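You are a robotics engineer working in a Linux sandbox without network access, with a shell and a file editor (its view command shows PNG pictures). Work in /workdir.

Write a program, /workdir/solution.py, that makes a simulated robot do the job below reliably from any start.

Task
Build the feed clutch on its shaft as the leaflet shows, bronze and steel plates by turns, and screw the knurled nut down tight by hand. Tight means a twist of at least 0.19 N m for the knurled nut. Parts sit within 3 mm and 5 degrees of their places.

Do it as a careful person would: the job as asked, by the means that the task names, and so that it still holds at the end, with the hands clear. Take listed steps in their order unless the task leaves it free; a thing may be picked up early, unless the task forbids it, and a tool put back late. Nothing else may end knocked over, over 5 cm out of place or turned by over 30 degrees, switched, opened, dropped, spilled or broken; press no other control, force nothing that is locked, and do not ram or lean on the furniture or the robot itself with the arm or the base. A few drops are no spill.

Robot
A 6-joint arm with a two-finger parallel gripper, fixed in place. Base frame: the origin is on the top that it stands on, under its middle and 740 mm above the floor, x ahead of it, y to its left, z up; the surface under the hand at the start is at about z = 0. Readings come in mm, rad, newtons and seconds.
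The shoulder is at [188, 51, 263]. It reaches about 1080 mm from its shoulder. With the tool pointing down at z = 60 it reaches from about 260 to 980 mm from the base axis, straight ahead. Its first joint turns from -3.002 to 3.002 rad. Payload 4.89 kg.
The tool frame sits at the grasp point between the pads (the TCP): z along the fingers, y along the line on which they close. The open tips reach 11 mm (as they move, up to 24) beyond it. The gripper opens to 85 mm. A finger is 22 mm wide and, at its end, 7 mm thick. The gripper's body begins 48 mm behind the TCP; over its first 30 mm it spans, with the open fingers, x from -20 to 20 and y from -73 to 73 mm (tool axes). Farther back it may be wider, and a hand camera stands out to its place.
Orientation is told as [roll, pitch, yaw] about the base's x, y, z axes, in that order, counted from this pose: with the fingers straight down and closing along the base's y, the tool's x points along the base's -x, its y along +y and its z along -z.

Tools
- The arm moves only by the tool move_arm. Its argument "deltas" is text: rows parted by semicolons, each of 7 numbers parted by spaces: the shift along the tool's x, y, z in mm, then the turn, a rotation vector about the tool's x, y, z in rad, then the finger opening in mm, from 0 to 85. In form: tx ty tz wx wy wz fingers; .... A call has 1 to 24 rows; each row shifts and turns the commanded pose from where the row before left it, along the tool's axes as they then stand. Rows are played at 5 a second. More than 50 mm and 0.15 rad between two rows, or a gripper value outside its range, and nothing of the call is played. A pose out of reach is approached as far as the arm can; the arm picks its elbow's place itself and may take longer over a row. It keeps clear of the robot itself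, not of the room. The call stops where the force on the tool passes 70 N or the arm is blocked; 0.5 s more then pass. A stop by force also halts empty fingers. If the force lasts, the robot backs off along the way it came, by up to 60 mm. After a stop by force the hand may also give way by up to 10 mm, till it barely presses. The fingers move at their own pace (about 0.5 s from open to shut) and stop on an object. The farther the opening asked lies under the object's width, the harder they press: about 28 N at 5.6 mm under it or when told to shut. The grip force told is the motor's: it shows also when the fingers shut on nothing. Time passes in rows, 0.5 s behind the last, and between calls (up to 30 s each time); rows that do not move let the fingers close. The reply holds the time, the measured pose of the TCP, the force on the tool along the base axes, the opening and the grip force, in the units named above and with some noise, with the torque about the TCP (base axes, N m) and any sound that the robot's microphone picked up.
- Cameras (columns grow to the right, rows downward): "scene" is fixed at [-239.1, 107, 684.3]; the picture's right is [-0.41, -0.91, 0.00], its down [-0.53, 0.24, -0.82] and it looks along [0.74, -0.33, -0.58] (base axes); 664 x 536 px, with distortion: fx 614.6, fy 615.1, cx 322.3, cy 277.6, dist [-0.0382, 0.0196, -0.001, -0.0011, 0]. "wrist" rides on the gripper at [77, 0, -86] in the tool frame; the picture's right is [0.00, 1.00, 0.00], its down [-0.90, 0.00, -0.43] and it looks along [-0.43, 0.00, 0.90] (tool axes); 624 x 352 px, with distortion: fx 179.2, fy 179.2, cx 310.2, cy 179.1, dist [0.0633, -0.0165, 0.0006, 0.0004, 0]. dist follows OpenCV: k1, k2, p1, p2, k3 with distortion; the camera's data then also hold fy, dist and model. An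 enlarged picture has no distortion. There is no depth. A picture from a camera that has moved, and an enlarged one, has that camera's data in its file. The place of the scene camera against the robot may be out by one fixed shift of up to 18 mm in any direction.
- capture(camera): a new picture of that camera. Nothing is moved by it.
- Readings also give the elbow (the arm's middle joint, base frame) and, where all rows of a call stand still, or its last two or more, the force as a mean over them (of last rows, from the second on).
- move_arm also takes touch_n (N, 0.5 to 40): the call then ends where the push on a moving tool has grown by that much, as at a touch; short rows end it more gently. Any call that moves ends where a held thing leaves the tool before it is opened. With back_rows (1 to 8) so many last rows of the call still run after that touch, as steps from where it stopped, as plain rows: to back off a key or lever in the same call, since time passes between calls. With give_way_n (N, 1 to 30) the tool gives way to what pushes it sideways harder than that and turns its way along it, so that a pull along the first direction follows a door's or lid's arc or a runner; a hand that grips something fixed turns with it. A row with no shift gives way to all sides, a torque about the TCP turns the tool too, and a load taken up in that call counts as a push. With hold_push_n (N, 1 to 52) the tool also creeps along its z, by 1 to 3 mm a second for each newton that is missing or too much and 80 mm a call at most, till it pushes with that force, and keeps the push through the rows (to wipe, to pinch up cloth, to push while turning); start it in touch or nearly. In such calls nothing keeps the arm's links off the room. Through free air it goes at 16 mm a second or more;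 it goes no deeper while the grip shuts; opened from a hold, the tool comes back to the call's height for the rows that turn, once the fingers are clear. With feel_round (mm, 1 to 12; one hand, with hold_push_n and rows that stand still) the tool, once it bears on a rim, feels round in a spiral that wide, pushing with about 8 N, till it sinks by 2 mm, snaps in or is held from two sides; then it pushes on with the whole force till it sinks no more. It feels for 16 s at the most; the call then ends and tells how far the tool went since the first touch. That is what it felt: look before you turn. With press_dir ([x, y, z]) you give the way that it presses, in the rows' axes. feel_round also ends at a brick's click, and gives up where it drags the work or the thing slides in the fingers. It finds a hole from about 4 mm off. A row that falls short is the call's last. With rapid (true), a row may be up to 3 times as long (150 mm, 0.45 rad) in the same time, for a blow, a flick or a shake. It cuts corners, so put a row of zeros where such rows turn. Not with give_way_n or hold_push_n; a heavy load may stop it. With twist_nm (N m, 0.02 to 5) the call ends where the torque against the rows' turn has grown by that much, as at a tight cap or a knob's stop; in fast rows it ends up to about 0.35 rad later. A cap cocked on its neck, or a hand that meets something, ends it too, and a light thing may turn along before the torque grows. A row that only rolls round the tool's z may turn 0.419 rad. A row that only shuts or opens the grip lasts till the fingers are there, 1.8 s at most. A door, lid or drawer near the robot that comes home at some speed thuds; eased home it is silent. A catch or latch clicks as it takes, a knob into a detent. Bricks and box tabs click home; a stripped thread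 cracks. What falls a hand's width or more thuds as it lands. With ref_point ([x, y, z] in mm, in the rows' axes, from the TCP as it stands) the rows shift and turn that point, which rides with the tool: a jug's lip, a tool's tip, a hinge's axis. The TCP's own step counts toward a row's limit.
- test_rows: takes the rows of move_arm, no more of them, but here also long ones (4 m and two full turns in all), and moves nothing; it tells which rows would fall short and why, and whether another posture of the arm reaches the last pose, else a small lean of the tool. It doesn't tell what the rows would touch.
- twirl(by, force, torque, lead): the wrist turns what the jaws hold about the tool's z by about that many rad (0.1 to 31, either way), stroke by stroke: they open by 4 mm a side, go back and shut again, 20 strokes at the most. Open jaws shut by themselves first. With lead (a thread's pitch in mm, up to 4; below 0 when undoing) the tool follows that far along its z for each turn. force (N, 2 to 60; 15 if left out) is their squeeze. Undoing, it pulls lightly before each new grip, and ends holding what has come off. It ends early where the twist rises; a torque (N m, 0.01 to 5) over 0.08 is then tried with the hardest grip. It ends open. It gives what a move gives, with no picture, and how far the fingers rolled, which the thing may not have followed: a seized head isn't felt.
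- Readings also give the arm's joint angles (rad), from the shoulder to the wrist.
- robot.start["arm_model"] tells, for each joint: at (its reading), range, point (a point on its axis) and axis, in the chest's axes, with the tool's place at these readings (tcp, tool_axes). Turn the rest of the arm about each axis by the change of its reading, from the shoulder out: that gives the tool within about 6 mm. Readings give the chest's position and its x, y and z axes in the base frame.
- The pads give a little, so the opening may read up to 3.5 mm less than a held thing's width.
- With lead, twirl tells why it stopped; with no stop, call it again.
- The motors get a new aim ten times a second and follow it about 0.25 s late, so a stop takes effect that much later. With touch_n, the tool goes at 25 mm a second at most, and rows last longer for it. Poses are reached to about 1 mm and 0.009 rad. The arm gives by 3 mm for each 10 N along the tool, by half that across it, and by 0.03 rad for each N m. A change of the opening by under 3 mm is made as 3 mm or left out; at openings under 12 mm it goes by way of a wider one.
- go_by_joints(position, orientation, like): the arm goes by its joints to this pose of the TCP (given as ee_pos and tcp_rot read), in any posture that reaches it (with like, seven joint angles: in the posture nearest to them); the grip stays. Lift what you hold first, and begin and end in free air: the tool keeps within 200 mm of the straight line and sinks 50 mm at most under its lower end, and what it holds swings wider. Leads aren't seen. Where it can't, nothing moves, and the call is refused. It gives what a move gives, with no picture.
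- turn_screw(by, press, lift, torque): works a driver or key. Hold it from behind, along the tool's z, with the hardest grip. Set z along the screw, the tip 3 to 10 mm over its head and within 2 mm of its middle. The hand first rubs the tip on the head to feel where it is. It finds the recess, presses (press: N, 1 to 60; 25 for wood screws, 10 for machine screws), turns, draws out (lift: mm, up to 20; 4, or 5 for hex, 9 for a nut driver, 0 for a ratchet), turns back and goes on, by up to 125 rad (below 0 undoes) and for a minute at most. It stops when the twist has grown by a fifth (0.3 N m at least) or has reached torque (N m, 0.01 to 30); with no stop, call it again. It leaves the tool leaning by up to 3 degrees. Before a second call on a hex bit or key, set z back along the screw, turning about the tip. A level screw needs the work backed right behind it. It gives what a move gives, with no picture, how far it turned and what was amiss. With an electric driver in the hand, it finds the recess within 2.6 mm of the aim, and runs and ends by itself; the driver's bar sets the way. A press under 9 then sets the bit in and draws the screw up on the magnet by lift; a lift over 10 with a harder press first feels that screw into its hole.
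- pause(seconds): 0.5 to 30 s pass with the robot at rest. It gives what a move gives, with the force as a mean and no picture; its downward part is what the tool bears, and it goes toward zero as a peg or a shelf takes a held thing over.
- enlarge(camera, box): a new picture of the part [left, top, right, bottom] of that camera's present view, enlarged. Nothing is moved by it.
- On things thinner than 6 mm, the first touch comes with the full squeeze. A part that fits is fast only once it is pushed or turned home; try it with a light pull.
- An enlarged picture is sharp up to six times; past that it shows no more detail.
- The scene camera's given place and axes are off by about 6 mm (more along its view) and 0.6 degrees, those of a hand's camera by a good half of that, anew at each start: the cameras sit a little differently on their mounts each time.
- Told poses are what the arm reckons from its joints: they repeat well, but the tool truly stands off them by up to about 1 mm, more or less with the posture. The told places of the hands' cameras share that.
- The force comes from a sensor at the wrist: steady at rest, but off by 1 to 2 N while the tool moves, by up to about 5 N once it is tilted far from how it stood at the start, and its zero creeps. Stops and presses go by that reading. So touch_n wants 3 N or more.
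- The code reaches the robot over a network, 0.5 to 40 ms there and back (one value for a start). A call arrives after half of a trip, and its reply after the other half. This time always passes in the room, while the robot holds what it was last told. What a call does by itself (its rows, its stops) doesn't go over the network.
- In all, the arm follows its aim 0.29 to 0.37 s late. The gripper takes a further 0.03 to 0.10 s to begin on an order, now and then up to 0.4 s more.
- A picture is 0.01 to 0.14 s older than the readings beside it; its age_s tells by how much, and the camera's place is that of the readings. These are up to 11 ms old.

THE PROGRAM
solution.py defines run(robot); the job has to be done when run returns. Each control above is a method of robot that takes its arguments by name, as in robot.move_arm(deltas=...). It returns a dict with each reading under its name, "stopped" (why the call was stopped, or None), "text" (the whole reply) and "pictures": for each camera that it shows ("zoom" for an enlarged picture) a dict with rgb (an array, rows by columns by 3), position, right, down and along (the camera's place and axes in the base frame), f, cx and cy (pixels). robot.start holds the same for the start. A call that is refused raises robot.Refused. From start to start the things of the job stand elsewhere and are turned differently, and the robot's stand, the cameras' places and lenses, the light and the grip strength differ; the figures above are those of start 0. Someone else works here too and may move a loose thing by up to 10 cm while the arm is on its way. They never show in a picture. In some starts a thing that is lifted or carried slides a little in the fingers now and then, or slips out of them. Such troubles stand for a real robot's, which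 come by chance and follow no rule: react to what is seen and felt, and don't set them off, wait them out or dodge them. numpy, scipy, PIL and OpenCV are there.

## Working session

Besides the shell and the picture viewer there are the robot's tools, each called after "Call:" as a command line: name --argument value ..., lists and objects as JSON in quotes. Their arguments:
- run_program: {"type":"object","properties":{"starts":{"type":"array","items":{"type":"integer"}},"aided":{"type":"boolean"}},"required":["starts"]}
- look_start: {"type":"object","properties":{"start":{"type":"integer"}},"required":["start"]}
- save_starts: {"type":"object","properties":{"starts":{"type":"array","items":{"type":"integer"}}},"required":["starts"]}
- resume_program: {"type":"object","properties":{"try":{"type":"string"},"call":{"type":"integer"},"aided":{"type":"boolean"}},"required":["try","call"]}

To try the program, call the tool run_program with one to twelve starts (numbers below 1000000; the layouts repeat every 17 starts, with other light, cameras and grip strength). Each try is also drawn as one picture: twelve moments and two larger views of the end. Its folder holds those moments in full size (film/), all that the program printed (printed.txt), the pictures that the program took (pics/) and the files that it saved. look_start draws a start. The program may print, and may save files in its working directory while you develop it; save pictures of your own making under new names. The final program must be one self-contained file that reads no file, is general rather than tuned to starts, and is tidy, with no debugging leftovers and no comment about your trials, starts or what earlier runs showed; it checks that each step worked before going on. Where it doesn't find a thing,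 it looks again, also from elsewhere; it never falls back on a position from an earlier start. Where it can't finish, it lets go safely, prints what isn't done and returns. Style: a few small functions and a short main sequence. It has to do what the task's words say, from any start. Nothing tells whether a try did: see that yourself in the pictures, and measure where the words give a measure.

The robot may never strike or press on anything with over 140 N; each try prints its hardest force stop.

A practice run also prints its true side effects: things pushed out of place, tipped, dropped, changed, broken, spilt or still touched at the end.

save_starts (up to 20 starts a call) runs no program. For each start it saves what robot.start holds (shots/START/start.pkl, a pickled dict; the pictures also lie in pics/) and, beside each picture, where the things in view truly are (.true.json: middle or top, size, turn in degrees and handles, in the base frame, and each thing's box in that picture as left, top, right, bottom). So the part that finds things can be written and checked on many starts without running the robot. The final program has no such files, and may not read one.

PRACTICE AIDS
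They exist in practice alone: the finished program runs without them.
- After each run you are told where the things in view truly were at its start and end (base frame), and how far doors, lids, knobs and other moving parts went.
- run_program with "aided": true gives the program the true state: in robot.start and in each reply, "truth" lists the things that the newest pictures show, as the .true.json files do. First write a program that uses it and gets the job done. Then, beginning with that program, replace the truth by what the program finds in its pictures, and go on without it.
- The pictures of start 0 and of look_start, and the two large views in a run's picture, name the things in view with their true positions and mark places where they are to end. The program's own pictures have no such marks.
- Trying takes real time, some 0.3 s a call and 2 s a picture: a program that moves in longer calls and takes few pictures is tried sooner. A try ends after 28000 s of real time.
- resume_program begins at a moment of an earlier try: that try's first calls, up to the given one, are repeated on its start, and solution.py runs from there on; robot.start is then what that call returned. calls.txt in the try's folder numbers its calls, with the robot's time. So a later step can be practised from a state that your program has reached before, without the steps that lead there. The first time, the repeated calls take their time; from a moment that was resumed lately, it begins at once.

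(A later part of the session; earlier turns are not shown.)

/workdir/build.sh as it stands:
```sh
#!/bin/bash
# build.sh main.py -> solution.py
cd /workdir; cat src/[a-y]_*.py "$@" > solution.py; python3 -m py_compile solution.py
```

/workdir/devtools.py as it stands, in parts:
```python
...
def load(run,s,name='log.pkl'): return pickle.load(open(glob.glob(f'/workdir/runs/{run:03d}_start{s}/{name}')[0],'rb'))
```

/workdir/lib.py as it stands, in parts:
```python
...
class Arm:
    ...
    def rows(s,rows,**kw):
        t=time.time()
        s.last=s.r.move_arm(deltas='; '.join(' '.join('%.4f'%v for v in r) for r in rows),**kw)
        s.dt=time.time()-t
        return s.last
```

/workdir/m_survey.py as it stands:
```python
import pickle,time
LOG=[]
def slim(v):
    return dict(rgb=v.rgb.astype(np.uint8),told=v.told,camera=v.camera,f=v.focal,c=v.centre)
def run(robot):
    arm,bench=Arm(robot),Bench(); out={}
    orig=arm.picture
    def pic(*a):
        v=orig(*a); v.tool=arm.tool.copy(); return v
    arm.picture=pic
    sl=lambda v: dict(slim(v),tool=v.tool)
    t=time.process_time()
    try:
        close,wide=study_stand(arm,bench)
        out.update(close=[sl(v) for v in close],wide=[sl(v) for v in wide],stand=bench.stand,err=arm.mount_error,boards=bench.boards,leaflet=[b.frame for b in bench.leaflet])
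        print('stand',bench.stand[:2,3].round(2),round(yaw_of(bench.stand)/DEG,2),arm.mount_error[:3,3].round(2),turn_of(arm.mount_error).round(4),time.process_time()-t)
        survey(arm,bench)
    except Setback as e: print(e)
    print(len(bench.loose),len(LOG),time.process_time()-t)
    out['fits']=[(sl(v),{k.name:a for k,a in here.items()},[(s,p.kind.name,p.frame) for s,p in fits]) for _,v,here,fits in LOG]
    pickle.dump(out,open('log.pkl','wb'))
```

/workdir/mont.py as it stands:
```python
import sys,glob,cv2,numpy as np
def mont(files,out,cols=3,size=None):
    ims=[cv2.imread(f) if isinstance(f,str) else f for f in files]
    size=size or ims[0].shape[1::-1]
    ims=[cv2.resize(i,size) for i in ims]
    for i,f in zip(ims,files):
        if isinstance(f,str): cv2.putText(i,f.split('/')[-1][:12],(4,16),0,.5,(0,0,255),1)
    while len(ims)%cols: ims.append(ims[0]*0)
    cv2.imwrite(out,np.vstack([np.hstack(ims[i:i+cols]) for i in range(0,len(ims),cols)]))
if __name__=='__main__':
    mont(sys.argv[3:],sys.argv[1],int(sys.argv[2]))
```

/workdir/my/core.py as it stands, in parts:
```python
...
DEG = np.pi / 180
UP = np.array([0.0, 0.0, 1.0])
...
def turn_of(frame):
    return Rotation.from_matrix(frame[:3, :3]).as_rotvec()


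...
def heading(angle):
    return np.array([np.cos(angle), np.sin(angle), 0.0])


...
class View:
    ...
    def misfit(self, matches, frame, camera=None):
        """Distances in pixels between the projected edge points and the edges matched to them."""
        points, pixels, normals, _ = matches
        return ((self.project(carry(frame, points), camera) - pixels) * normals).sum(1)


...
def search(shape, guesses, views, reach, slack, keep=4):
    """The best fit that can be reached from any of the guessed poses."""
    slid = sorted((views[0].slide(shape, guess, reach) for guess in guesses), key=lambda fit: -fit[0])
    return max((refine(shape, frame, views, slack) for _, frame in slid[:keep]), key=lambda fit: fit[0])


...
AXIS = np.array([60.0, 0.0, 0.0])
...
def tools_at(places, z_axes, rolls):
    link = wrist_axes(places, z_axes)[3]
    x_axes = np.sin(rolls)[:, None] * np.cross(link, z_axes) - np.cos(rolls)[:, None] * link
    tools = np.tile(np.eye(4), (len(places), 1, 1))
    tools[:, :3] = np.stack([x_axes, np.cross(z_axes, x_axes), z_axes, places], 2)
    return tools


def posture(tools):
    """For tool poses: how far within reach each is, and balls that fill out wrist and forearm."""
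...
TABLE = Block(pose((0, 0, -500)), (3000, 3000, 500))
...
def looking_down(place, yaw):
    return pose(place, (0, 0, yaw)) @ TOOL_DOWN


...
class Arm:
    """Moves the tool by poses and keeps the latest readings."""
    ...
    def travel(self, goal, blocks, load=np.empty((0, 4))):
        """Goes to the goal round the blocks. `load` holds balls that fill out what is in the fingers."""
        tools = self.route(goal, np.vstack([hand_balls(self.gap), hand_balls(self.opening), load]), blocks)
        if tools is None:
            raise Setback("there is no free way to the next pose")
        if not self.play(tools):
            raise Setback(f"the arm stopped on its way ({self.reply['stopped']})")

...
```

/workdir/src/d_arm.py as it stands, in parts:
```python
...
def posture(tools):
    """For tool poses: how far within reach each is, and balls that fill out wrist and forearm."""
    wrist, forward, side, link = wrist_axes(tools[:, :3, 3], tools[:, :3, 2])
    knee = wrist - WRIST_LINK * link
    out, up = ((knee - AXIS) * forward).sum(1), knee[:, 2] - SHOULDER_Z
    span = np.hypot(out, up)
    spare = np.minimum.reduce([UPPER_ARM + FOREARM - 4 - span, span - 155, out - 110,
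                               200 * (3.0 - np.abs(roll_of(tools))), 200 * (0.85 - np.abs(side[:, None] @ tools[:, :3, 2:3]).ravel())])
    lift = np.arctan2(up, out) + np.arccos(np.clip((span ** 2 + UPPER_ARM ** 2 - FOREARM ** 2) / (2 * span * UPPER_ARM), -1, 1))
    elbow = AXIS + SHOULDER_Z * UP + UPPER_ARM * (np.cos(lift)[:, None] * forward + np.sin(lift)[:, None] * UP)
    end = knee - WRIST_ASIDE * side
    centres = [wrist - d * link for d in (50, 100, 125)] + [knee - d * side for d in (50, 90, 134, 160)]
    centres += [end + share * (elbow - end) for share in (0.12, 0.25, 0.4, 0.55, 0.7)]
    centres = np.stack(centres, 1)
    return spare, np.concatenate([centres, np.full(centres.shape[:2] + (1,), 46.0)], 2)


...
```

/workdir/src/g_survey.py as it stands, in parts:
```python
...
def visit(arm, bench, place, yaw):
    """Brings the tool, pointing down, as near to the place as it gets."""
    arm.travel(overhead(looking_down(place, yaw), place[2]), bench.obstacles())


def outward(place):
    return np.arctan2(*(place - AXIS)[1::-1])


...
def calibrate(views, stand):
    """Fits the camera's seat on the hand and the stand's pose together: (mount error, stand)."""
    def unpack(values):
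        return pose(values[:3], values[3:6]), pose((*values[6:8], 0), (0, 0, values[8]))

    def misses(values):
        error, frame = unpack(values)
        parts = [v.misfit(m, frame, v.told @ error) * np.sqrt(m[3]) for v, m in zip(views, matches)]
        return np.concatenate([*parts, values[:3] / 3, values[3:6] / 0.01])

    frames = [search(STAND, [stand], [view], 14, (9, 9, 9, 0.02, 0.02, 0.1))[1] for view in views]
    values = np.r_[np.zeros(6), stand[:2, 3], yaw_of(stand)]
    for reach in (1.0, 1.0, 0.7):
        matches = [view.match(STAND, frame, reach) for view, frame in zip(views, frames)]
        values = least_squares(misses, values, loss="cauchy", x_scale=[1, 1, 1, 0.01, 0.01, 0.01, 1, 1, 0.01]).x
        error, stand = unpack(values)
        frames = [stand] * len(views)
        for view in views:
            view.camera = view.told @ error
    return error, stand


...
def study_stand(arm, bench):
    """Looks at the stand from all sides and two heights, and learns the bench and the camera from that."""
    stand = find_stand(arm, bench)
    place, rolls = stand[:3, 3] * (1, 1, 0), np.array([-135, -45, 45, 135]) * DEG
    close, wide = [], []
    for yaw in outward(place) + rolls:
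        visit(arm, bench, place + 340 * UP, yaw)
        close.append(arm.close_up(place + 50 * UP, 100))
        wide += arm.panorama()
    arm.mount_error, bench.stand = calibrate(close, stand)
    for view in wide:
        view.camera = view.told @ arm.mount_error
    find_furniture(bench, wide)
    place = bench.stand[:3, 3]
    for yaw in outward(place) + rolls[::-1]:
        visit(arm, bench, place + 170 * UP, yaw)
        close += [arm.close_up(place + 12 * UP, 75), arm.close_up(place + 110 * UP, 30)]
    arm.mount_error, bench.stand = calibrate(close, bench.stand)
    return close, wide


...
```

View /workdir/my/a.png

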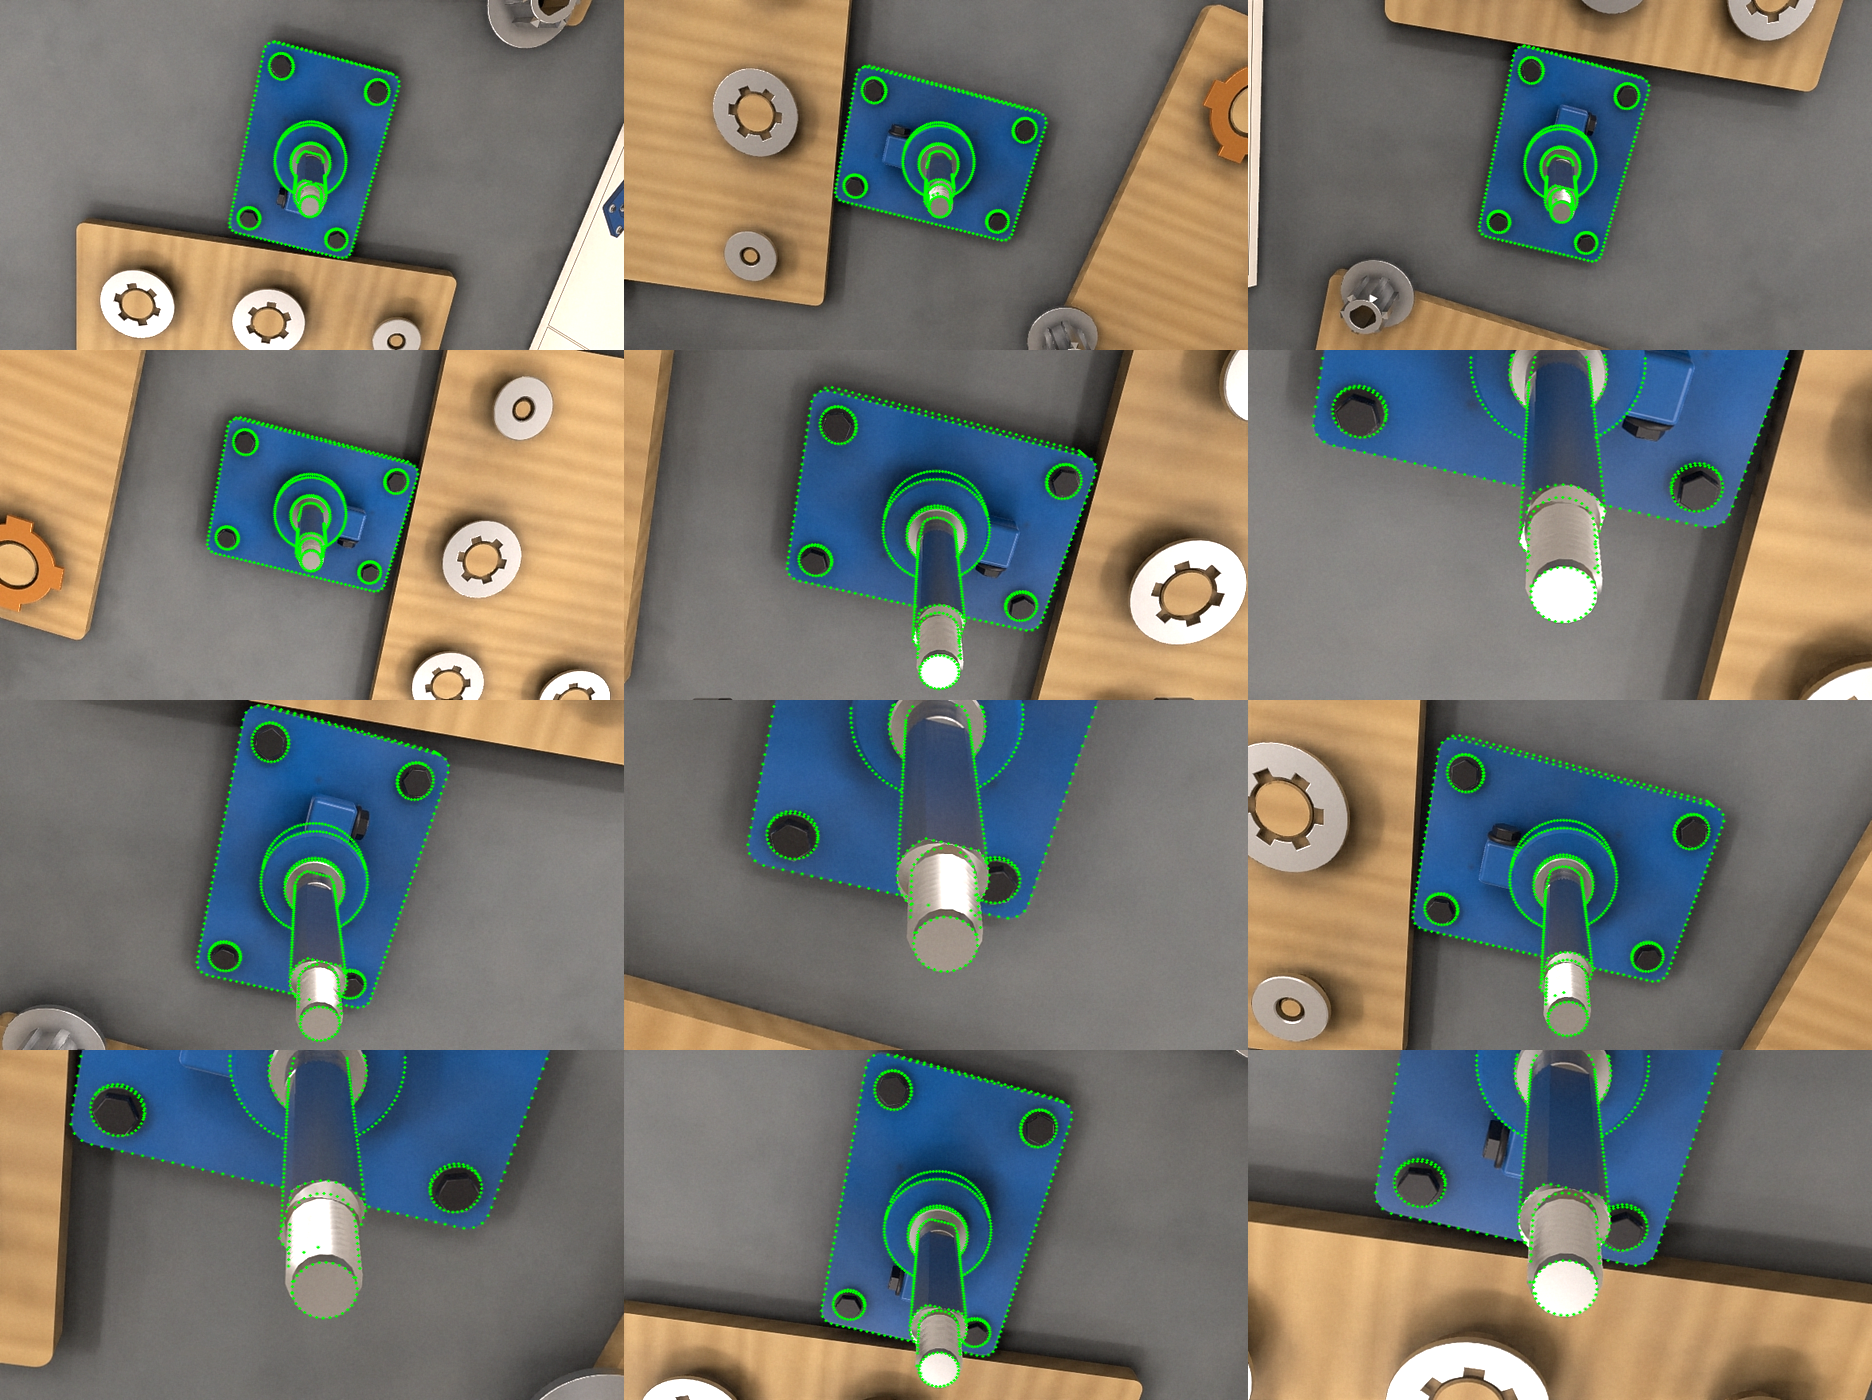

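```bash
cd /workdir && python3 - <<'E'
p='src/g_survey.py'; s=open(p).read()
s=s.replace('''        parts = [v.misfit(m, frame, v.told @ error) * np.sqrt(m[3]) for v, m in zip(views, matches)]
        return np.concatenate([*parts, values[:3] / 3, values[3:6] / 0.01])
''','''        parts = [np.arctan(v.misfit(m, frame, v.told @ error)) * np.sqrt(m[3]) for v, m in zip(views, matches)]
        return np.concatenate([*parts, values[:3] / 3, values[3:6] / 0.007])
''')
s=s.replace('''least_squares(misses, values, loss="cauchy", x_scale=[1, 1, 1, 0.01, 0.01, 0.01, 1, 1, 0.01]).x''','''least_squares(misses, values, x_scale=[1, 1, 1, 0.01, 0.01, 0.01, 1, 1, 0.01]).x''')
s=s.replace('''    for yaw in outward(place) + rolls:
        visit(arm, bench, place + 340 * UP, yaw)
''','''    for yaw, aside in zip(outward(place) + rolls, (-80, -80, 80, 80)):
        visit(arm, bench, place + 340 * UP + aside * heading(outward(place) + np.pi / 2), yaw)
''')
open(p,'w').write(s)
p='m_survey.py'; s=open(p).read()
s=s.replace('''    sl=lambda''','''    om=robot.move_arm
    def mv(**k):
        r=om(**k)
        if r['stopped'] or norm(np.subtract(r['ee_pos'],arm.aim[:3,3]))>6: print(r['text'],arm.aim.round(2),k)
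        return r
    robot.move_arm=mv
    sl=lambda''')
open(p,'w').write(s)
E
./build.sh m_survey.py; python3 -c "
import pickle;s=pickle.load(open('shots/0/start.pkl','rb'));print([j['range'] for j in s['arm_model']['joints']] if 'joints' in s['arm_model'] else s['arm_model'])"
```

```text
{'at': [-1.18997, 0.06196, 0.0, 1.59837, 1.66051, 1.57045, -1.18927], 'range': [[-2.96706, 2.96706], [-1.65806, 1.95477], [0.0, 0.0], [0.03491, 2.86234], [-1.15192, 4.76475], [-2.96706, 2.96706], [-3.05433, 3.05433]], 'point': [[60.0, 0.0, 0.0], [188.1, 51.3, 0.0], [188.1, 51.3, 0.0], [76.3, -21.9, 424.2], [221.4, -384.3, 389.2], [339.3, -337.1, 389.2], [376.5, -430.0, 289.2]], 'axis': [[0.0, 0.0, 1.0], [0.9284, 0.3717, 0.0], [0.0, 0.0, 0.0], [0.9284, 0.3717, 0.0], [-0.9284, -0.3717, 0.0], [-0.3717, 0.9284, -0.0001], [0.0004, 0.0001, -1.0]], 'slides': [False, False, False, False, False, False, False], 'tcp': [376.6, -429.9, 147.1], 'tool_axes': [[-1.0, 0.0007, -0.0004], [0.0007, 1.0, 0.0001], [0.0004, 0.0001, -1.0]]}
```

Call:
run_program --starts '[0,15]'

```text
start 0: the program ran to its end; ended at 69 s after 109 calls; force stops 0; side effects: none; picture: runs/009_start0/film.png
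truly, at the start (base frame, mm): thrust ring middle [864.0, -394.0, 26.0], turned 175.0 degrees; clutch drum middle [945.0, -409.0, 24.0], turned -70.0 degrees; splined hub middle [637.0, -376.0, 35.0], turned -137.0 degrees; lugged bronze plate middle [879.0, -214.0, 26.0], turned 159.0 degrees; splined steel plate middle [399.0, -184.0, 26.0], turned -158.0 degrees; lugged bronze plate middle [787.0, -207.0, 26.0], turned 167.0 degrees; splined steel plate middle [307.0, -192.0, 26.0], turned -124.0 degrees; lugged bronze plate middle [696.0, -199.0, 26.0], turned 175.0 degrees; splined steel plate middle [216.0, -201.0, 26.0], turned -90.0 degrees; lugged bronze plate middle [872.0, -304.0, 26.0], turned -177.0 degrees; splined steel plate middle [407.0, -274.0, 26.0], turned -56.0 degrees; lugged bronze plate middle [780.0, -296.0, 26.0], turned -169.0 degrees; pressure plate middle [274.0, -360.0, 21.0], turned -145.0 degrees; clutch spring middle [111.0, -335.0, 12.0], turned -101.0 degrees; spring collar middle [415.0, -363.0, 27.0], turned -175.0 degrees; knurled nut middle [299.0, -420.0, 15.0], turned 82.0 degrees
truly, at the end (base frame, mm): thrust ring middle [864.0, -394.0, 26.0], turned 175.0 degrees; clutch drum middle [945.0, -409.0, 24.0], turned -70.0 degrees; splined hub middle [637.0, -376.0, 35.0], turned -137.0 degrees; lugged bronze plate middle [879.0, -214.0, 26.0], turned 159.0 degrees; splined steel plate middle [399.0, -184.0, 26.0], turned -158.0 degrees; lugged bronze plate middle [787.0, -207.0, 26.0], turned 167.0 degrees; splined steel plate middle [307.0, -192.0, 26.0], turned -124.0 degrees; lugged bronze plate middle [696.0, -199.0, 26.0], turned 175.0 degrees; splined steel plate middle [216.0, -201.0, 26.0], turned -90.0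 degrees; lugged bronze plate middle [872.0, -304.0, 26.0], turned -177.0 degrees; splined steel plate middle [407.0, -274.0, 26.0], turned -56.0 degrees; lugged bronze plate middle [780.0, -296.0, 26.0], turned -169.0 degrees; pressure plate middle [274.0, -360.0, 21.0], turned -145.0 degrees; clutch spring middle [111.0, -335.0, 12.0], turned -101.0 degrees; spring collar middle [415.0, -363.0, 27.0], turned -175.0 degrees; knurled nut middle [299.0, -420.0, 15.0], turned 82.0 degrees
stand [ 519.79 -275.53] 179.94 [-2.04  1.34 -3.69] [-0.0014  0.0056  0.0002] 3.7971541460000005
18 67 31.308603303

start 15: the program ran to its end; ended at 13 s after 11 calls; force stops 0; side effects: none; picture: runs/009_start15/film.png
truly, at the start (base frame, mm): thrust ring middle [116.0, 545.0, 26.0], turned -45.0 degrees; clutch drum middle [325.0, 274.0, 24.0], turned 112.0 degrees; lugged bronze plate middle [-12.0, 418.0, 26.0], turned -61.0 degrees; splined steel plate middle [319.0, -52.0, 26.0], turned -3.0 degrees; lugged bronze plate middle [53.0, 353.0, 26.0], turned -53.0 degrees; splined steel plate middle [405.0, -83.0, 26.0], turned 31.0 degrees; lugged bronze plate middle [118.0, 288.0, 26.0], turned -45.0 degrees; splined steel plate middle [492.0, -115.0, 26.0], turned 65.0 degrees; lugged bronze plate middle [52.0, 481.0, 26.0], turned -37.0 degrees; splined steel plate middle [350.0, 33.0, 26.0], turned 99.0 degrees; lugged bronze plate middle [117.0, 416.0, 26.0], turned -29.0 degrees; pressure plate middle [436.0, 1.0, 21.0], turned -20.0 degrees; clutch spring middle [240.0, 141.0, 18.0], turned 4.0 degrees; spring collar middle [381.0, 117.0, 27.0], turned -20.0 degrees; knurled nut middle [496.0, 53.0, 21.0], turned -103.0 degrees; parts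 board middle [434.0, -3.0, 14.0], turned -20.0 degrees
truly, at the end (base frame, mm): thrust ring middle [116.0, 545.0, 26.0], turned -45.0 degrees; clutch drum middle [325.0, 274.0, 24.0], turned 112.0 degrees; splined hub middle [-72.0, 317.0, 21.0], turned 31.0 degrees; lugged bronze plate middle [-12.0, 418.0, 26.0], turned -61.0 degrees; splined steel plate middle [319.0, -52.0, 26.0], turned -3.0 degrees; lugged bronze plate middle [53.0, 353.0, 26.0], turned -53.0 degrees; splined steel plate middle [405.0, -83.0, 26.0], turned 31.0 degrees; lugged bronze plate middle [118.0, 288.0, 26.0], turned -45.0 degrees; splined steel plate middle [492.0, -115.0, 26.0], turned 65.0 degrees; lugged bronze plate middle [52.0, 481.0, 26.0], turned -37.0 degrees; splined steel plate middle [350.0, 33.0, 26.0], turned 99.0 degrees; lugged bronze plate middle [117.0, 416.0, 26.0], turned -29.0 degrees; pressure plate middle [436.0, 1.0, 21.0], turned -20.0 degrees; clutch spring middle [240.0, 141.0, 18.0], turned 4.0 degrees; spring collar middle [381.0, 117.0, 27.0], turned -20.0 degrees; knurled nut middle [496.0, 53.0, 21.0], turned -103.0 degrees
t: 12.6
ee_pos: [224.7, 247.0, 339.9]
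tcp_rot: [-0.004, 0.002, 1.307]
contact_force: [-0.1, 0.0, 0.6]
ft_torque: [-0.01, -0.02, -0.01]
finger_gap: 85.1
finger_force: 0.1
joint angles: [0.517, -0.557, 0.0, 2.234, 1.679, 1.574, -0.791]
elbow: [-139.2, -105.1, 623.9]
out of reach, approached as far as the arm can: row 10 (row 10: the arm would meet the robot's body; short by 3.0 mm and 0.035 rad)
joints allow a turn about the tool's z of: [3.84, -2.269]
chest position: [-0.1, -0.2, 263.0]
chest axes: [[1.0, 0.0, 0.0], [0.0, 1.0, 0.0], [0.0, 0.0, 1.0]] [[ 3.0000e-02 -1.0000e+00 -0.0000e+00  1.9928e+02]
 [-1.0000e+00 -3.0000e-02  0.0000e+00  2.6283e+02]
 [-0.0000e+00 -0.0000e+00 -1.0000e+00  3.4000e+02]
 [ 0.0000e+00  0.0000e+00  0.0000e+00  1.0000e+00]] {'deltas': '6.89119 11.60680 0.00000 -0.00000 0.00000 -0.13090 85.00000; 5.87465 12.15298 0.00000 -0.00000 0.00000 -0.13090 85.00000; 4.81517 12.61033 0.00000 -0.00000 0.00000 -0.13090 85.00000; 3.72050 12.97552 0.00000 -0.00000 0.00000 -0.13090 85.00000; 2.59864 13.24588 0.00000 -0.00000 0.00000 -0.13090 85.00000; 1.45778 13.41943 0.00000 -0.00000 0.00000 -0.13090 85.00000; 0.30628 13.49491 0.00000 -0.00000 -0.00000 -0.13090 85.00000; -0.84747 13.47175 0.00000 -0.00000 -0.00000 -0.13090 85.00000; -1.99503 13.35014 0.00000 -0.00000 -0.00000 -0.13090 85.00000; -3.12800 13.13096 0.00000 -0.00000 -0.00000 -0.13090 85.00000; -4.23811 12.81580 0.00000 -0.00000 -0.00000 -0.13090 85.00000; -5.31725 12.40698 0.00000 -0.00000 -0.00000 -0.13090 85.00000'}
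the arm stopped on its way (None)
0 0 0.915387809
```

```bash
cd /workdir && cat > m_probe.py <<'E'
import pickle,re
def run(robot):
    arm=Arm(robot); out=[]
    for b in (-60,0,60):
      arm.travel(looking_down(AXIS+500*heading(b*DEG)+400*UP,b*DEG),[TABLE])
      for lean in (0,25):
        for z in (40,120,200,280,340,420):
          for roll in np.arange(-135,136,45):
            rs=np.arange(420,179,-15.)
            T=tools_at(AXIS+rs[:,None]*heading(b*DEG)+z*UP,np.tile(-UP*np.cos(lean*DEG)-heading(b*DEG)*np.sin(lean*DEG),(len(rs),1)),np.full(len(rs),roll*DEG))
            T=T[np.isfinite(T).all((1,2))]
            st=[inv(a)@c for a,c in zip([arm.aim,*T],T)]
            r=robot.test_rows(deltas='; '.join(' '.join('%.4f'%v for v in (*s[:3,3],*turn_of(s),85)) for s in st))
            out.append((b,lean,z,roll,T,r['text']))
    pickle.dump(out,open('log.pkl','wb'))
E
./build.sh m_probe.py
```

```text
(no output)
```

Call:
run_program --starts '[15]'

```text
start 15: the program ran to its end; ended at 18 s after 255 calls; force stops 0; side effects: none; picture: runs/010_start15/film.png
truly, at the start (base frame, mm): thrust ring middle [116.0, 545.0, 26.0], turned -45.0 degrees; clutch drum middle [325.0, 274.0, 24.0], turned 112.0 degrees; lugged bronze plate middle [-12.0, 418.0, 26.0], turned -61.0 degrees; splined steel plate middle [319.0, -52.0, 26.0], turned -3.0 degrees; lugged bronze plate middle [53.0, 353.0, 26.0], turned -53.0 degrees; splined steel plate middle [405.0, -83.0, 26.0], turned 31.0 degrees; lugged bronze plate middle [118.0, 288.0, 26.0], turned -45.0 degrees; splined steel plate middle [492.0, -115.0, 26.0], turned 65.0 degrees; lugged bronze plate middle [52.0, 481.0, 26.0], turned -37.0 degrees; splined steel plate middle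 [350.0, 33.0, 26.0], turned 99.0 degrees; lugged bronze plate middle [117.0, 416.0, 26.0], turned -29.0 degrees; pressure plate middle [436.0, 1.0, 21.0], turned -20.0 degrees; clutch spring middle [240.0, 141.0, 18.0], turned 4.0 degrees; spring collar middle [381.0, 117.0, 27.0], turned -20.0 degrees; knurled nut middle [496.0, 53.0, 21.0], turned -103.0 degrees; parts board middle [434.0, -3.0, 14.0], turned -20.0 degrees
truly, at the end (base frame, mm): thrust ring middle [116.0, 545.0, 26.0], turned -45.0 degrees; clutch drum middle [325.0, 274.0, 24.0], turned 112.0 degrees; splined hub middle [-72.0, 317.0, 21.0], turned 31.0 degrees; lugged bronze plate middle [-12.0, 418.0, 26.0], turned -61.0 degrees; splined steel plate middle [319.0, -52.0, 26.0], turned -3.0 degrees; lugged bronze plate middle [53.0, 353.0, 26.0], turned -53.0 degrees; splined steel plate middle [405.0, -83.0, 26.0], turned 31.0 degrees; lugged bronze plate middle [118.0, 288.0, 26.0], turned -45.0 degrees; splined steel plate middle [492.0, -115.0, 26.0], turned 65.0 degrees; lugged bronze plate middle [52.0, 481.0, 26.0], turned -37.0 degrees; splined steel plate middle [350.0, 33.0, 26.0], turned 99.0 degrees; lugged bronze plate middle [117.0, 416.0, 26.0], turned -29.0 degrees; pressure plate middle [436.0, 1.0, 21.0], turned -20.0 degrees; clutch spring middle [240.0, 141.0, 18.0], turned 4.0 degrees; spring collar middle [381.0, 117.0, 27.0], turned -20.0 degrees; knurled nut middle [496.0, 53.0, 21.0], turned -103.0 degrees
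```

```bash
cd /workdir && cat > t13.py <<'E'
from devtools import *
import re
O=load(10,15); print(O[0][-1][:600]);print(O[30][-1][:600])
E
python3 t13.py
```

```text
would fall short: row 10, 11, 12, 13, 14, 15, 16, 17 (row 10: the arm would meet the robot's body; short by 16.0 mm and 0.035 rad; no clear posture reaches the last pose from here)
every row is in reach
```

```bash
cd /workdir && cat > t13.py <<'E'
from devtools import *
import re
O=load(10,15); D={}
for b,lean,z,roll,T,txt in O:
    m=re.search(r'row (\d+): ([^;]*)',txt)
    r=420-15*(int(m[1])-1) if m else 0
    sp=posture(T)[0]; mine=420-15*np.argmax(sp<0) if (sp<0).any() else 0
    D.setdefault((b,lean,z),[]).append('%3d%s/%3d'%(r,'b' if m and 'body' in m[2] else 's' if m and 'itself' in m[2] else ' ',mine))
for k,v in D.items():
    if k[0]!=60: print(k,*v)
print({re.search(r'row (\d+): ([^;]*)',o[-1])[2] for o in O if 'short' in o[-1]})
E
python3 t13.py
```

```text
(-60, 0, 40) 285b/285 270b/285 270b/285 270b/285 285b/285 270b/285 270b/285
(-60, 0, 120) 240b/255 240b/255 240b/255 240b/255 240b/255 240b/255 240b/255
(-60, 0, 200) 180b/240 195b/240 180b/240 210b/240 180b/240 195b/240 180b/240
(-60, 0, 280) 180b/240 180b/240 180b/240   0 /240 180b/240 180b/240 180b/240
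(-60, 0, 340)   0 /240   0 /240   0 /240   0 /240   0 /240   0 /240   0 /240
(-60, 0, 420)   0 /240   0 /240   0 /240   0 /240   0 /240   0 /240   0 /240
(-60, 25, 40) 270b/  0 195b/  0 210b/  0 240b/  0 270b/  0 195b/  0 210b/  0
(-60, 25, 120)   0 /  0 195b/  0 210b/  0   0 /  0   0 /  0 195b/  0 210b/  0
(-60, 25, 200)   0 /  0   0 /  0   0 /  0   0 /  0   0 /  0   0 /  0   0 /  0
(-60, 25, 280)   0 /  0   0 /  0   0 /  0   0 /  0   0 /  0   0 /  0   0 /  0
(-60, 25, 340)   0 /  0   0 /  0   0 /  0   0 /  0   0 /  0   0 /  0   0 /  0
(-60, 25, 420)   0 /  0   0 /  0   0 /  0   0 /  0   0 /  0   0 /  0   0 /  0
(0, 0, 40) 270b/285 270b/285 270b/285 270b/285 270b/285 270b/285 270b/285
(0, 0, 120) 240b/255 240b/255 240b/255 240b/255 240b/255 240b/255 240b/255
(0, 0, 200) 180b/240 195b/240 180b/240 210b/240 180b/240 195b/240 180b/240
(0, 0, 280) 180b/240 180b/240 180b/240   0 /240 180b/240 180b/240 180b/240
(0, 0, 340)   0 /240   0 /240   0 /240   0 /240   0 /240   0 /240   0 /240
(0, 0, 420)   0 /240   0 /240   0 /240   0 /240   0 /240   0 /240   0 /240
(0, 25, 40)   0 /  0   0 /  0   0 /  0   0 /  0   0 /  0   0 /  0   0 /  0
(0, 25, 120)   0 /  0   0 /  0   0 /  0   0 /  0   0 /  0   0 /  0   0 /  0
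(0, 25, 200)   0 /  0   0 /  0   0 /  0   0 /  0   0 /  0   0 /  0   0 /  0
(0, 25, 280)   0 /  0   0 /  0   0 /  0   0 /  0   0 /  0   0 /  0   0 /  0
(0, 25, 340)   0 /  0   0 /  0   0 /  0   0 /  0   0 /  0   0 /  0   0 /  0
(0, 25, 420)   0 /  0   0 /  0   0 /  0   0 /  0   0 /  0   0 /  0   0 /  0
{"the arm would meet the robot's body"}
```

```bash
cd /workdir && sed -i 's/k\[0\]!=60/k[0]==60/' t13.py && python3 t13.py; python3 -c "
import pickle
for i in range(17):
    s=pickle.load(open(f'shots/{i}/start.pkl','rb'));print(i,[round(x) for x in s['pictures']['scene']['position']],end='; ')"; ls runs/009_start15/film
```

```text
(60, 0, 40) 270b/285 270b/285 270b/285 270b/285 270b/285 270b/285 270b/285
(60, 0, 120) 240b/255 240b/255 240b/255 240b/255 240b/255 240b/255 240b/255
(60, 0, 200) 180b/240 195b/240 180b/240 210b/240 180b/240 195b/240 180b/240
(60, 0, 280) 330b/240 330b/240 330b/240 330b/240 330b/240 330b/240 330b/240
(60, 0, 340) 360b/240 360b/240 360b/240 360b/240 360b/240 360b/240 360b/240
(60, 0, 420) 375b/240 375b/240 375b/240 375b/240 375b/240 375b/240 375b/240
(60, 25, 40) 195b/  0 180b/  0   0 /  0   0 /  0 195b/  0 180b/  0   0 /  0
(60, 25, 120)   0 /  0   0 /  0   0 /  0   0 /  0   0 /  0   0 /  0   0 /  0
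(60, 25, 200) 180b/  0 180b/  0 180b/  0 180b/  0 180b/  0 180b/  0 180b/  0
(60, 25, 280) 240b/  0 240b/  0 240b/  0 240b/  0 240b/  0 240b/  0 240b/  0
(60, 25, 340) 255b/  0 255b/  0 255b/  0 255b/  0 255b/  0 255b/  0 255b/  0
(60, 25, 420) 255b/  0 255b/  0 255b/  0 255b/  0 255b/  0 255b/  0 255b/  0
{"the arm would meet the robot's body"}
0 [-239, 107, 684]; 1 [628, -67, 1126]; 2 [-219, 442, 1493]; 3 [460, -8, 1102]; 4 [-186, 106, 793]; 5 [470, -67, 1116]; 6 [460, 68, 1070]; 7 [758, -21, 1079]; 8 [634, 7, 1089]; 9 [729, 69, 1091]; 10 [511, -34, 1105]; 11 [829, -17, 1092]; 12 [636, 119, 1090]; 13 [632, 82, 1026]; 14 [565, 132, 1408]; 15 [553, -669, 406]; 16 [1068, 295, 716]; 00_0s.png
01_0s.png
02_7s.png
03_7s.png
04_7s.png
05_7s.png
06_13s.png
07_13s.png
08_13s.png
09_13s.png
10_13s.png
11_13s.png
```

View /workdir/runs/009_start15/film.png

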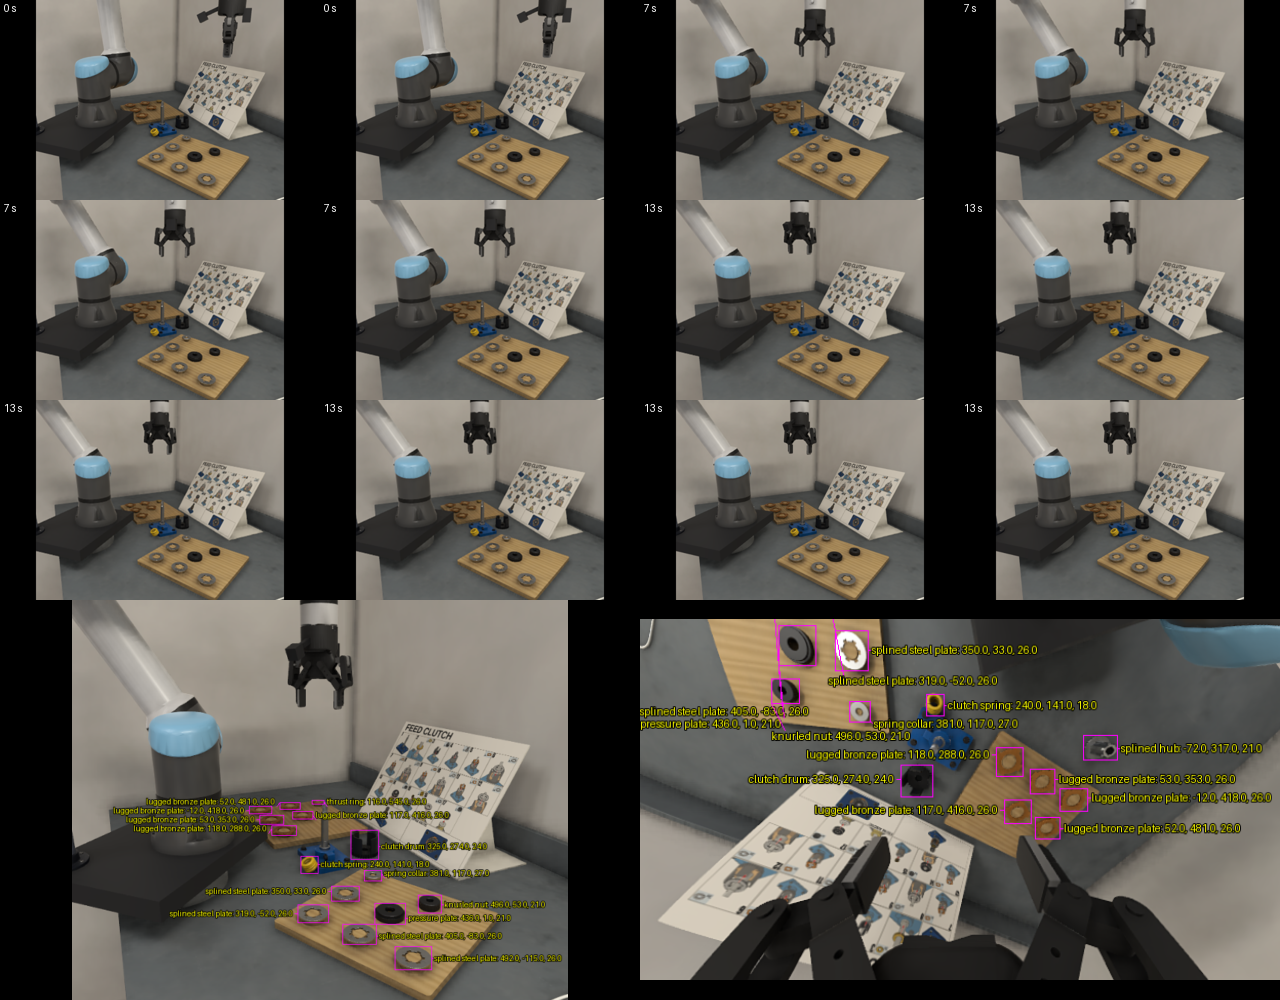

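```bash
cd /workdir && cat > m_probe.py <<'E'
import pickle,re
def run(robot):
    arm=Arm(robot); out=[]
    for sign,b0 in ((1,10),(-1,150)):
      arm.travel(looking_down(AXIS+480*heading(b0*DEG)+400*UP,b0*DEG),[TABLE])
      for z in (160,200,240,280,340,420):
          for r in (260,290,320,350,380):
            bs=(b0+sign*np.arange(24)*4)*DEG
            T=tools_at(np.array([AXIS+r*heading(b)+z*UP for b in bs]),np.tile(-UP,(24,1)),np.zeros(24))
            st=[inv(a)@c for a,c in zip([arm.aim,*T],T)]
            r=robot.test_rows(deltas='; '.join(' '.join('%.4f'%v for v in (*s[:3,3],*turn_of(s),85)) for s in st))
            out.append((T,r['text']))
    pickle.dump(out,open('log.pkl','wb'))
E
./build.sh m_probe.py
```

```text
(no output)
```

Call:
run_program --starts '[15]'

```text
start 15: the program ran to its end; ended at 9 s after 63 calls; force stops 0; side effects: none; picture: runs/011_start15/film.png
truly, at the start (base frame, mm): thrust ring middle [116.0, 545.0, 26.0], turned -45.0 degrees; clutch drum middle [325.0, 274.0, 24.0], turned 112.0 degrees; lugged bronze plate middle [-12.0, 418.0, 26.0], turned -61.0 degrees; splined steel plate middle [319.0, -52.0, 26.0], turned -3.0 degrees; lugged bronze plate middle [53.0, 353.0, 26.0], turned -53.0 degrees; splined steel plate middle [405.0, -83.0, 26.0], turned 31.0 degrees; lugged bronze plate middle [118.0, 288.0, 26.0], turned -45.0 degrees; splined steel plate middle [492.0, -115.0, 26.0], turned 65.0 degrees; lugged bronze plate middle [52.0, 481.0, 26.0], turned -37.0 degrees; splined steel plate middle [350.0, 33.0, 26.0], turned 99.0 degrees; lugged bronze plate middle [117.0, 416.0, 26.0], turned -29.0 degrees; pressure plate middle [436.0, 1.0, 21.0], turned -20.0 degrees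; clutch spring middle [240.0, 141.0, 18.0], turned 4.0 degrees; spring collar middle [381.0, 117.0, 27.0], turned -20.0 degrees; knurled nut middle [496.0, 53.0, 21.0], turned -103.0 degrees; parts board middle [434.0, -3.0, 14.0], turned -20.0 degrees
truly, at the end (base frame, mm): thrust ring middle [116.0, 545.0, 26.0], turned -45.0 degrees; clutch drum middle [325.0, 274.0, 24.0], turned 112.0 degrees; splined hub middle [-72.0, 317.0, 21.0], turned 31.0 degrees; lugged bronze plate middle [-12.0, 418.0, 26.0], turned -61.0 degrees; splined steel plate middle [319.0, -52.0, 26.0], turned -3.0 degrees; lugged bronze plate middle [53.0, 353.0, 26.0], turned -53.0 degrees; splined steel plate middle [405.0, -83.0, 26.0], turned 31.0 degrees; lugged bronze plate middle [118.0, 288.0, 26.0], turned -45.0 degrees; splined steel plate middle [492.0, -115.0, 26.0], turned 65.0 degrees; lugged bronze plate middle [52.0, 481.0, 26.0], turned -37.0 degrees; splined steel plate middle [350.0, 33.0, 26.0], turned 99.0 degrees; lugged bronze plate middle [117.0, 416.0, 26.0], turned -29.0 degrees; pressure plate middle [436.0, 1.0, 21.0], turned -20.0 degrees; clutch spring middle [240.0, 141.0, 18.0], turned 4.0 degrees; spring collar middle [381.0, 117.0, 27.0], turned -20.0 degrees; knurled nut middle [496.0, 53.0, 21.0], turned -103.0 degrees
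```

```bash
cd /workdir && python3 - <<'E'
p='src/d_arm.py'; s=open(p).read()
s=s.replace('''for share in (0.12, 0.25, 0.4, 0.55, 0.7)]
''','''for share in (0.12, 0.25, 0.4, 0.55, 0.7, 0.85, 1)]
    centres += [elbow + d * side for d in (60, 120, 160)]
''')
open(p,'w').write(s)
E
cat > t13.py <<'E'
from devtools import *
import re
ok=[];bad=[]
for T,txt in load(11,15):
    m=re.search(r'row (\d+): ([^;]*)',txt); n=int(m[1])-1 if m else 24
    ok+=list(T[:n]); bad+=list(T[n:n+1])
for b,lean,z,roll,T,txt in load(10,15):
    m=re.search(r'row (\d+): ([^;]*)',txt); n=int(m[1])-1 if m else 24
    ok+=list(T[:n])
    if b==60 and z>=280: bad+=list(T[n:n+1])
A=posture(np.array(ok))[1];B=posture(np.array(bad))[1];print(len(A),len(B))
best=[]
for x in range(-200,0,5):
  for y in range(-260,-100,5):
    a=norm(A[...,:2]-(x,y),axis=-1).min(1);b=norm(B[...,:2]-(x,y),axis=-1).min(1)
    best.append((np.percentile(b,90)-np.percentile(a,.5),x,y,a.min(),b.max(),np.median(b)))
print(np.array(sorted(best)[:5]))
E
python3 t13.py
```

```text
4465 88
[[  35.21  -10.   -105.      3.93   59.65   47.67]
 [  36.41  -15.   -105.      1.47   58.84   44.64]
 [  38.99   -5.   -105.      3.82   62.81   48.12]
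 [  39.92  -20.   -105.      2.52   62.15   41.39]
 [  40.04  -15.   -110.      3.03   62.44   46.68]]
```

```bash
cd /workdir && cat > t14.py <<'E'
from devtools import *
import re
for T,txt in load(11,15):
    m=re.search(r'short: row ([\d, ]+)',txt); rows=[int(x)-1 for x in re.findall(r'\d+',m[1])] if m else []
    p=T[0,:3,3]-AXIS
    if rows:
        e=posture(T[rows[0]][None])[1][0,13,:3]
        print('z %d r %d b0 %d'%(p[2],round(norm(p[:2])),round(np.arctan2(p[1],p[0])/DEG)),''.join('X' if i in rows else '.' for i in range(24)),e.round(),re.search(r'row \d+: ([^;]*)',txt)[1][-12:])
E
python3 t14.py
```

```text
z 160 r 260 b0 10 ..............XXXXXXXXXX [ -91. -105.  646.] robot's body
z 160 r 290 b0 10 ................XXXXXXXX [-31. -95. 667.] robot's body
z 200 r 260 b0 10 .............XXXXXXXXXXX [-132. -116.  624.] robot's body
z 200 r 290 b0 10 .............XXXXXXXXXXX [-84. -99. 650.] robot's body
z 200 r 320 b0 10 ...............XXXXXXXXX [-31. -92. 668.] robot's body
z 240 r 260 b0 10 .............XXXXXXXXXXX [-153. -128.  608.] robot's body
z 240 r 290 b0 10 .............XXXXXXXXXXX [-107. -115.  636.] robot's body
z 240 r 320 b0 10 .............XXXXXXXXXXX [-68. -97. 657.] robot's body
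z 240 r 350 b0 10 ................XXXXXXXX [-15. -94. 671.] robot's body
z 280 r 260 b0 10 .............XXXXXXXXXXX [-164. -135.  598.] robot's body
z 280 r 290 b0 10 ............XXXXXXXXXXXX [-130. -112.  626.] robot's body
z 280 r 320 b0 10 ............XXXXXXXXXXXX [-91. -99. 648.] robot's body
z 280 r 350 b0 10 .............XXXXXXXXXXX [-50. -90. 663.] robot's body
z 340 r 260 b0 10 .............XXXXXXXXXXX [-171. -138.  592.] robot's body
z 340 r 290 b0 10 ............XXXXXXXXXXXX [-141. -118.  618.] robot's body
z 340 r 320 b0 10 ............XXXXXXXXXXXX [-105. -108.  639.] robot's body
z 340 r 350 b0 10 ............XXXXXXXXXXXX [-72. -94. 656.] robot's body
z 340 r 380 b0 10 ..............XXXXXXXXXX [-29. -90. 669.] robot's body
z 420 r 260 b0 10 .............XXXXXXXXXXX [-166. -136.  596.] robot's body
z 420 r 290 b0 10 ............XXXXXXXXXXXX [-140. -118.  619.] robot's body
z 420 r 320 b0 10 ............XXXXXXXXXXXX [-108. -110.  638.] robot's body
z 420 r 350 b0 10 ............XXXXXXXXXXXX [-77. -98. 653.] robot's body
z 420 r 380 b0 10 .............XXXXXXXXXXX [-42. -90. 666.] robot's body
z 160 r 260 b0 150 ..........XXXXXXXXXXXXXX [  25. -180.  646.] robot's body
z 160 r 290 b0 150 .............XXXXXXXXXXX [  16. -124.  667.] robot's body
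z 200 r 260 b0 150 ...........XXXXXXXXXXXXX [   2. -217.  624.] robot's body
z 200 r 290 b0 150 ...........XXXXXXXXXXXXX [  25. -171.  650.] robot's body
z 200 r 320 b0 150 .............XXXXXXXXXXX [  23. -124.  668.] robot's body
z 240 r 260 b0 150 ...........XXXXXXXXXXXXX [  -4. -240.  608.] robot's body
z 240 r 290 b0 150 ...........XXXXXXXXXXXXX [  19. -199.  636.] robot's body
z 240 r 320 b0 150 ............XXXXXXXXXXXX [  25. -156.  657.] robot's body
z 240 r 350 b0 150 ................XXXXXXXX [   6. -108.  671.] robot's body
z 280 r 260 b0 150 ...........XXXXXXXXXXXXX [  -8. -253.  598.] robot's body
z 280 r 290 b0 150 ............XXXXXXXXXXXX [   1. -213.  626.] robot's body
z 280 r 320 b0 150 ............XXXXXXXXXXXX [  20. -176.  648.] robot's body
z 280 r 350 b0 150 .............XXXXXXXXXXX [  24. -138.  663.] robot's body
z 340 r 260 b0 150 ...........XXXXXXXXXXXXX [ -10. -260.  592.] robot's body
z 340 r 290 b0 150 ............XXXXXXXXXXXX [  -2. -225.  618.] robot's body
z 340 r 320 b0 150 ............XXXXXXXXXXXX [  16. -192.  639.] robot's body
z 340 r 350 b0 150 .............XXXXXXXXXXX [  20. -156.  656.] robot's body
z 340 r 380 b0 150 ...............XXXXXXXXX [  15. -119.  669.] robot's body
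z 420 r 260 b0 150 ...........XXXXXXXXXXXXX [  -8. -255.  596.] robot's body
z 420 r 290 b0 150 ............XXXXXXXXXXXX [  -2. -224.  619.] robot's body
z 420 r 320 b0 150 ............XXXXXXXXXXXX [  16. -196.  638.] robot's body
z 420 r 350 b0 150 ............XXXXXXXXXXXX [  29. -166.  653.] robot's body
z 420 r 380 b0 150 ..............XXXXXXXXXX [  21. -131.  666.] robot's body
```

```bash
cd /workdir && cat > t13.py <<'E'
from devtools import *
import re
ok=[];bad=[]
for T,txt in load(11,15):
    m=re.search(r'row (\d+): ([^;]*)',txt); n=int(m[1])-1 if m else 24
    ok+=list(T[:n]); bad+=list(T[n:n+1])
A=posture(np.array(ok))[1];B=posture(np.array(bad))[1];print(len(A),len(B))
for sel in (slice(7,14),slice(7,15),slice(7,17)):
  best=[]
  for x in range(-200,0,5):
    for y in range(-260,-100,5):
      a=norm(A[:,sel,:2]-(x,y),axis=-1).min(1);b=norm(B[:,sel,:2]-(x,y),axis=-1).min(1)
      best.append((b.max()-a.min(),x,y,a.min(),b.max(),np.median(b)))
  print(np.array(sorted(best)[:2]))
E
python3 t13.py
```

```text
917 46
[[   9.26  -55.   -165.     78.25   87.51   76.46]
 [  10.58  -55.   -170.     80.14   90.71   79.92]]
[[  35.86  -85.   -155.     56.96   92.83   59.19]
 [  37.65  -90.   -160.     62.23   99.88   62.06]]
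[[  55.71  -10.   -105.      3.93   59.65   47.3 ]
 [  57.37  -15.   -105.      1.47   58.84   46.62]]
```

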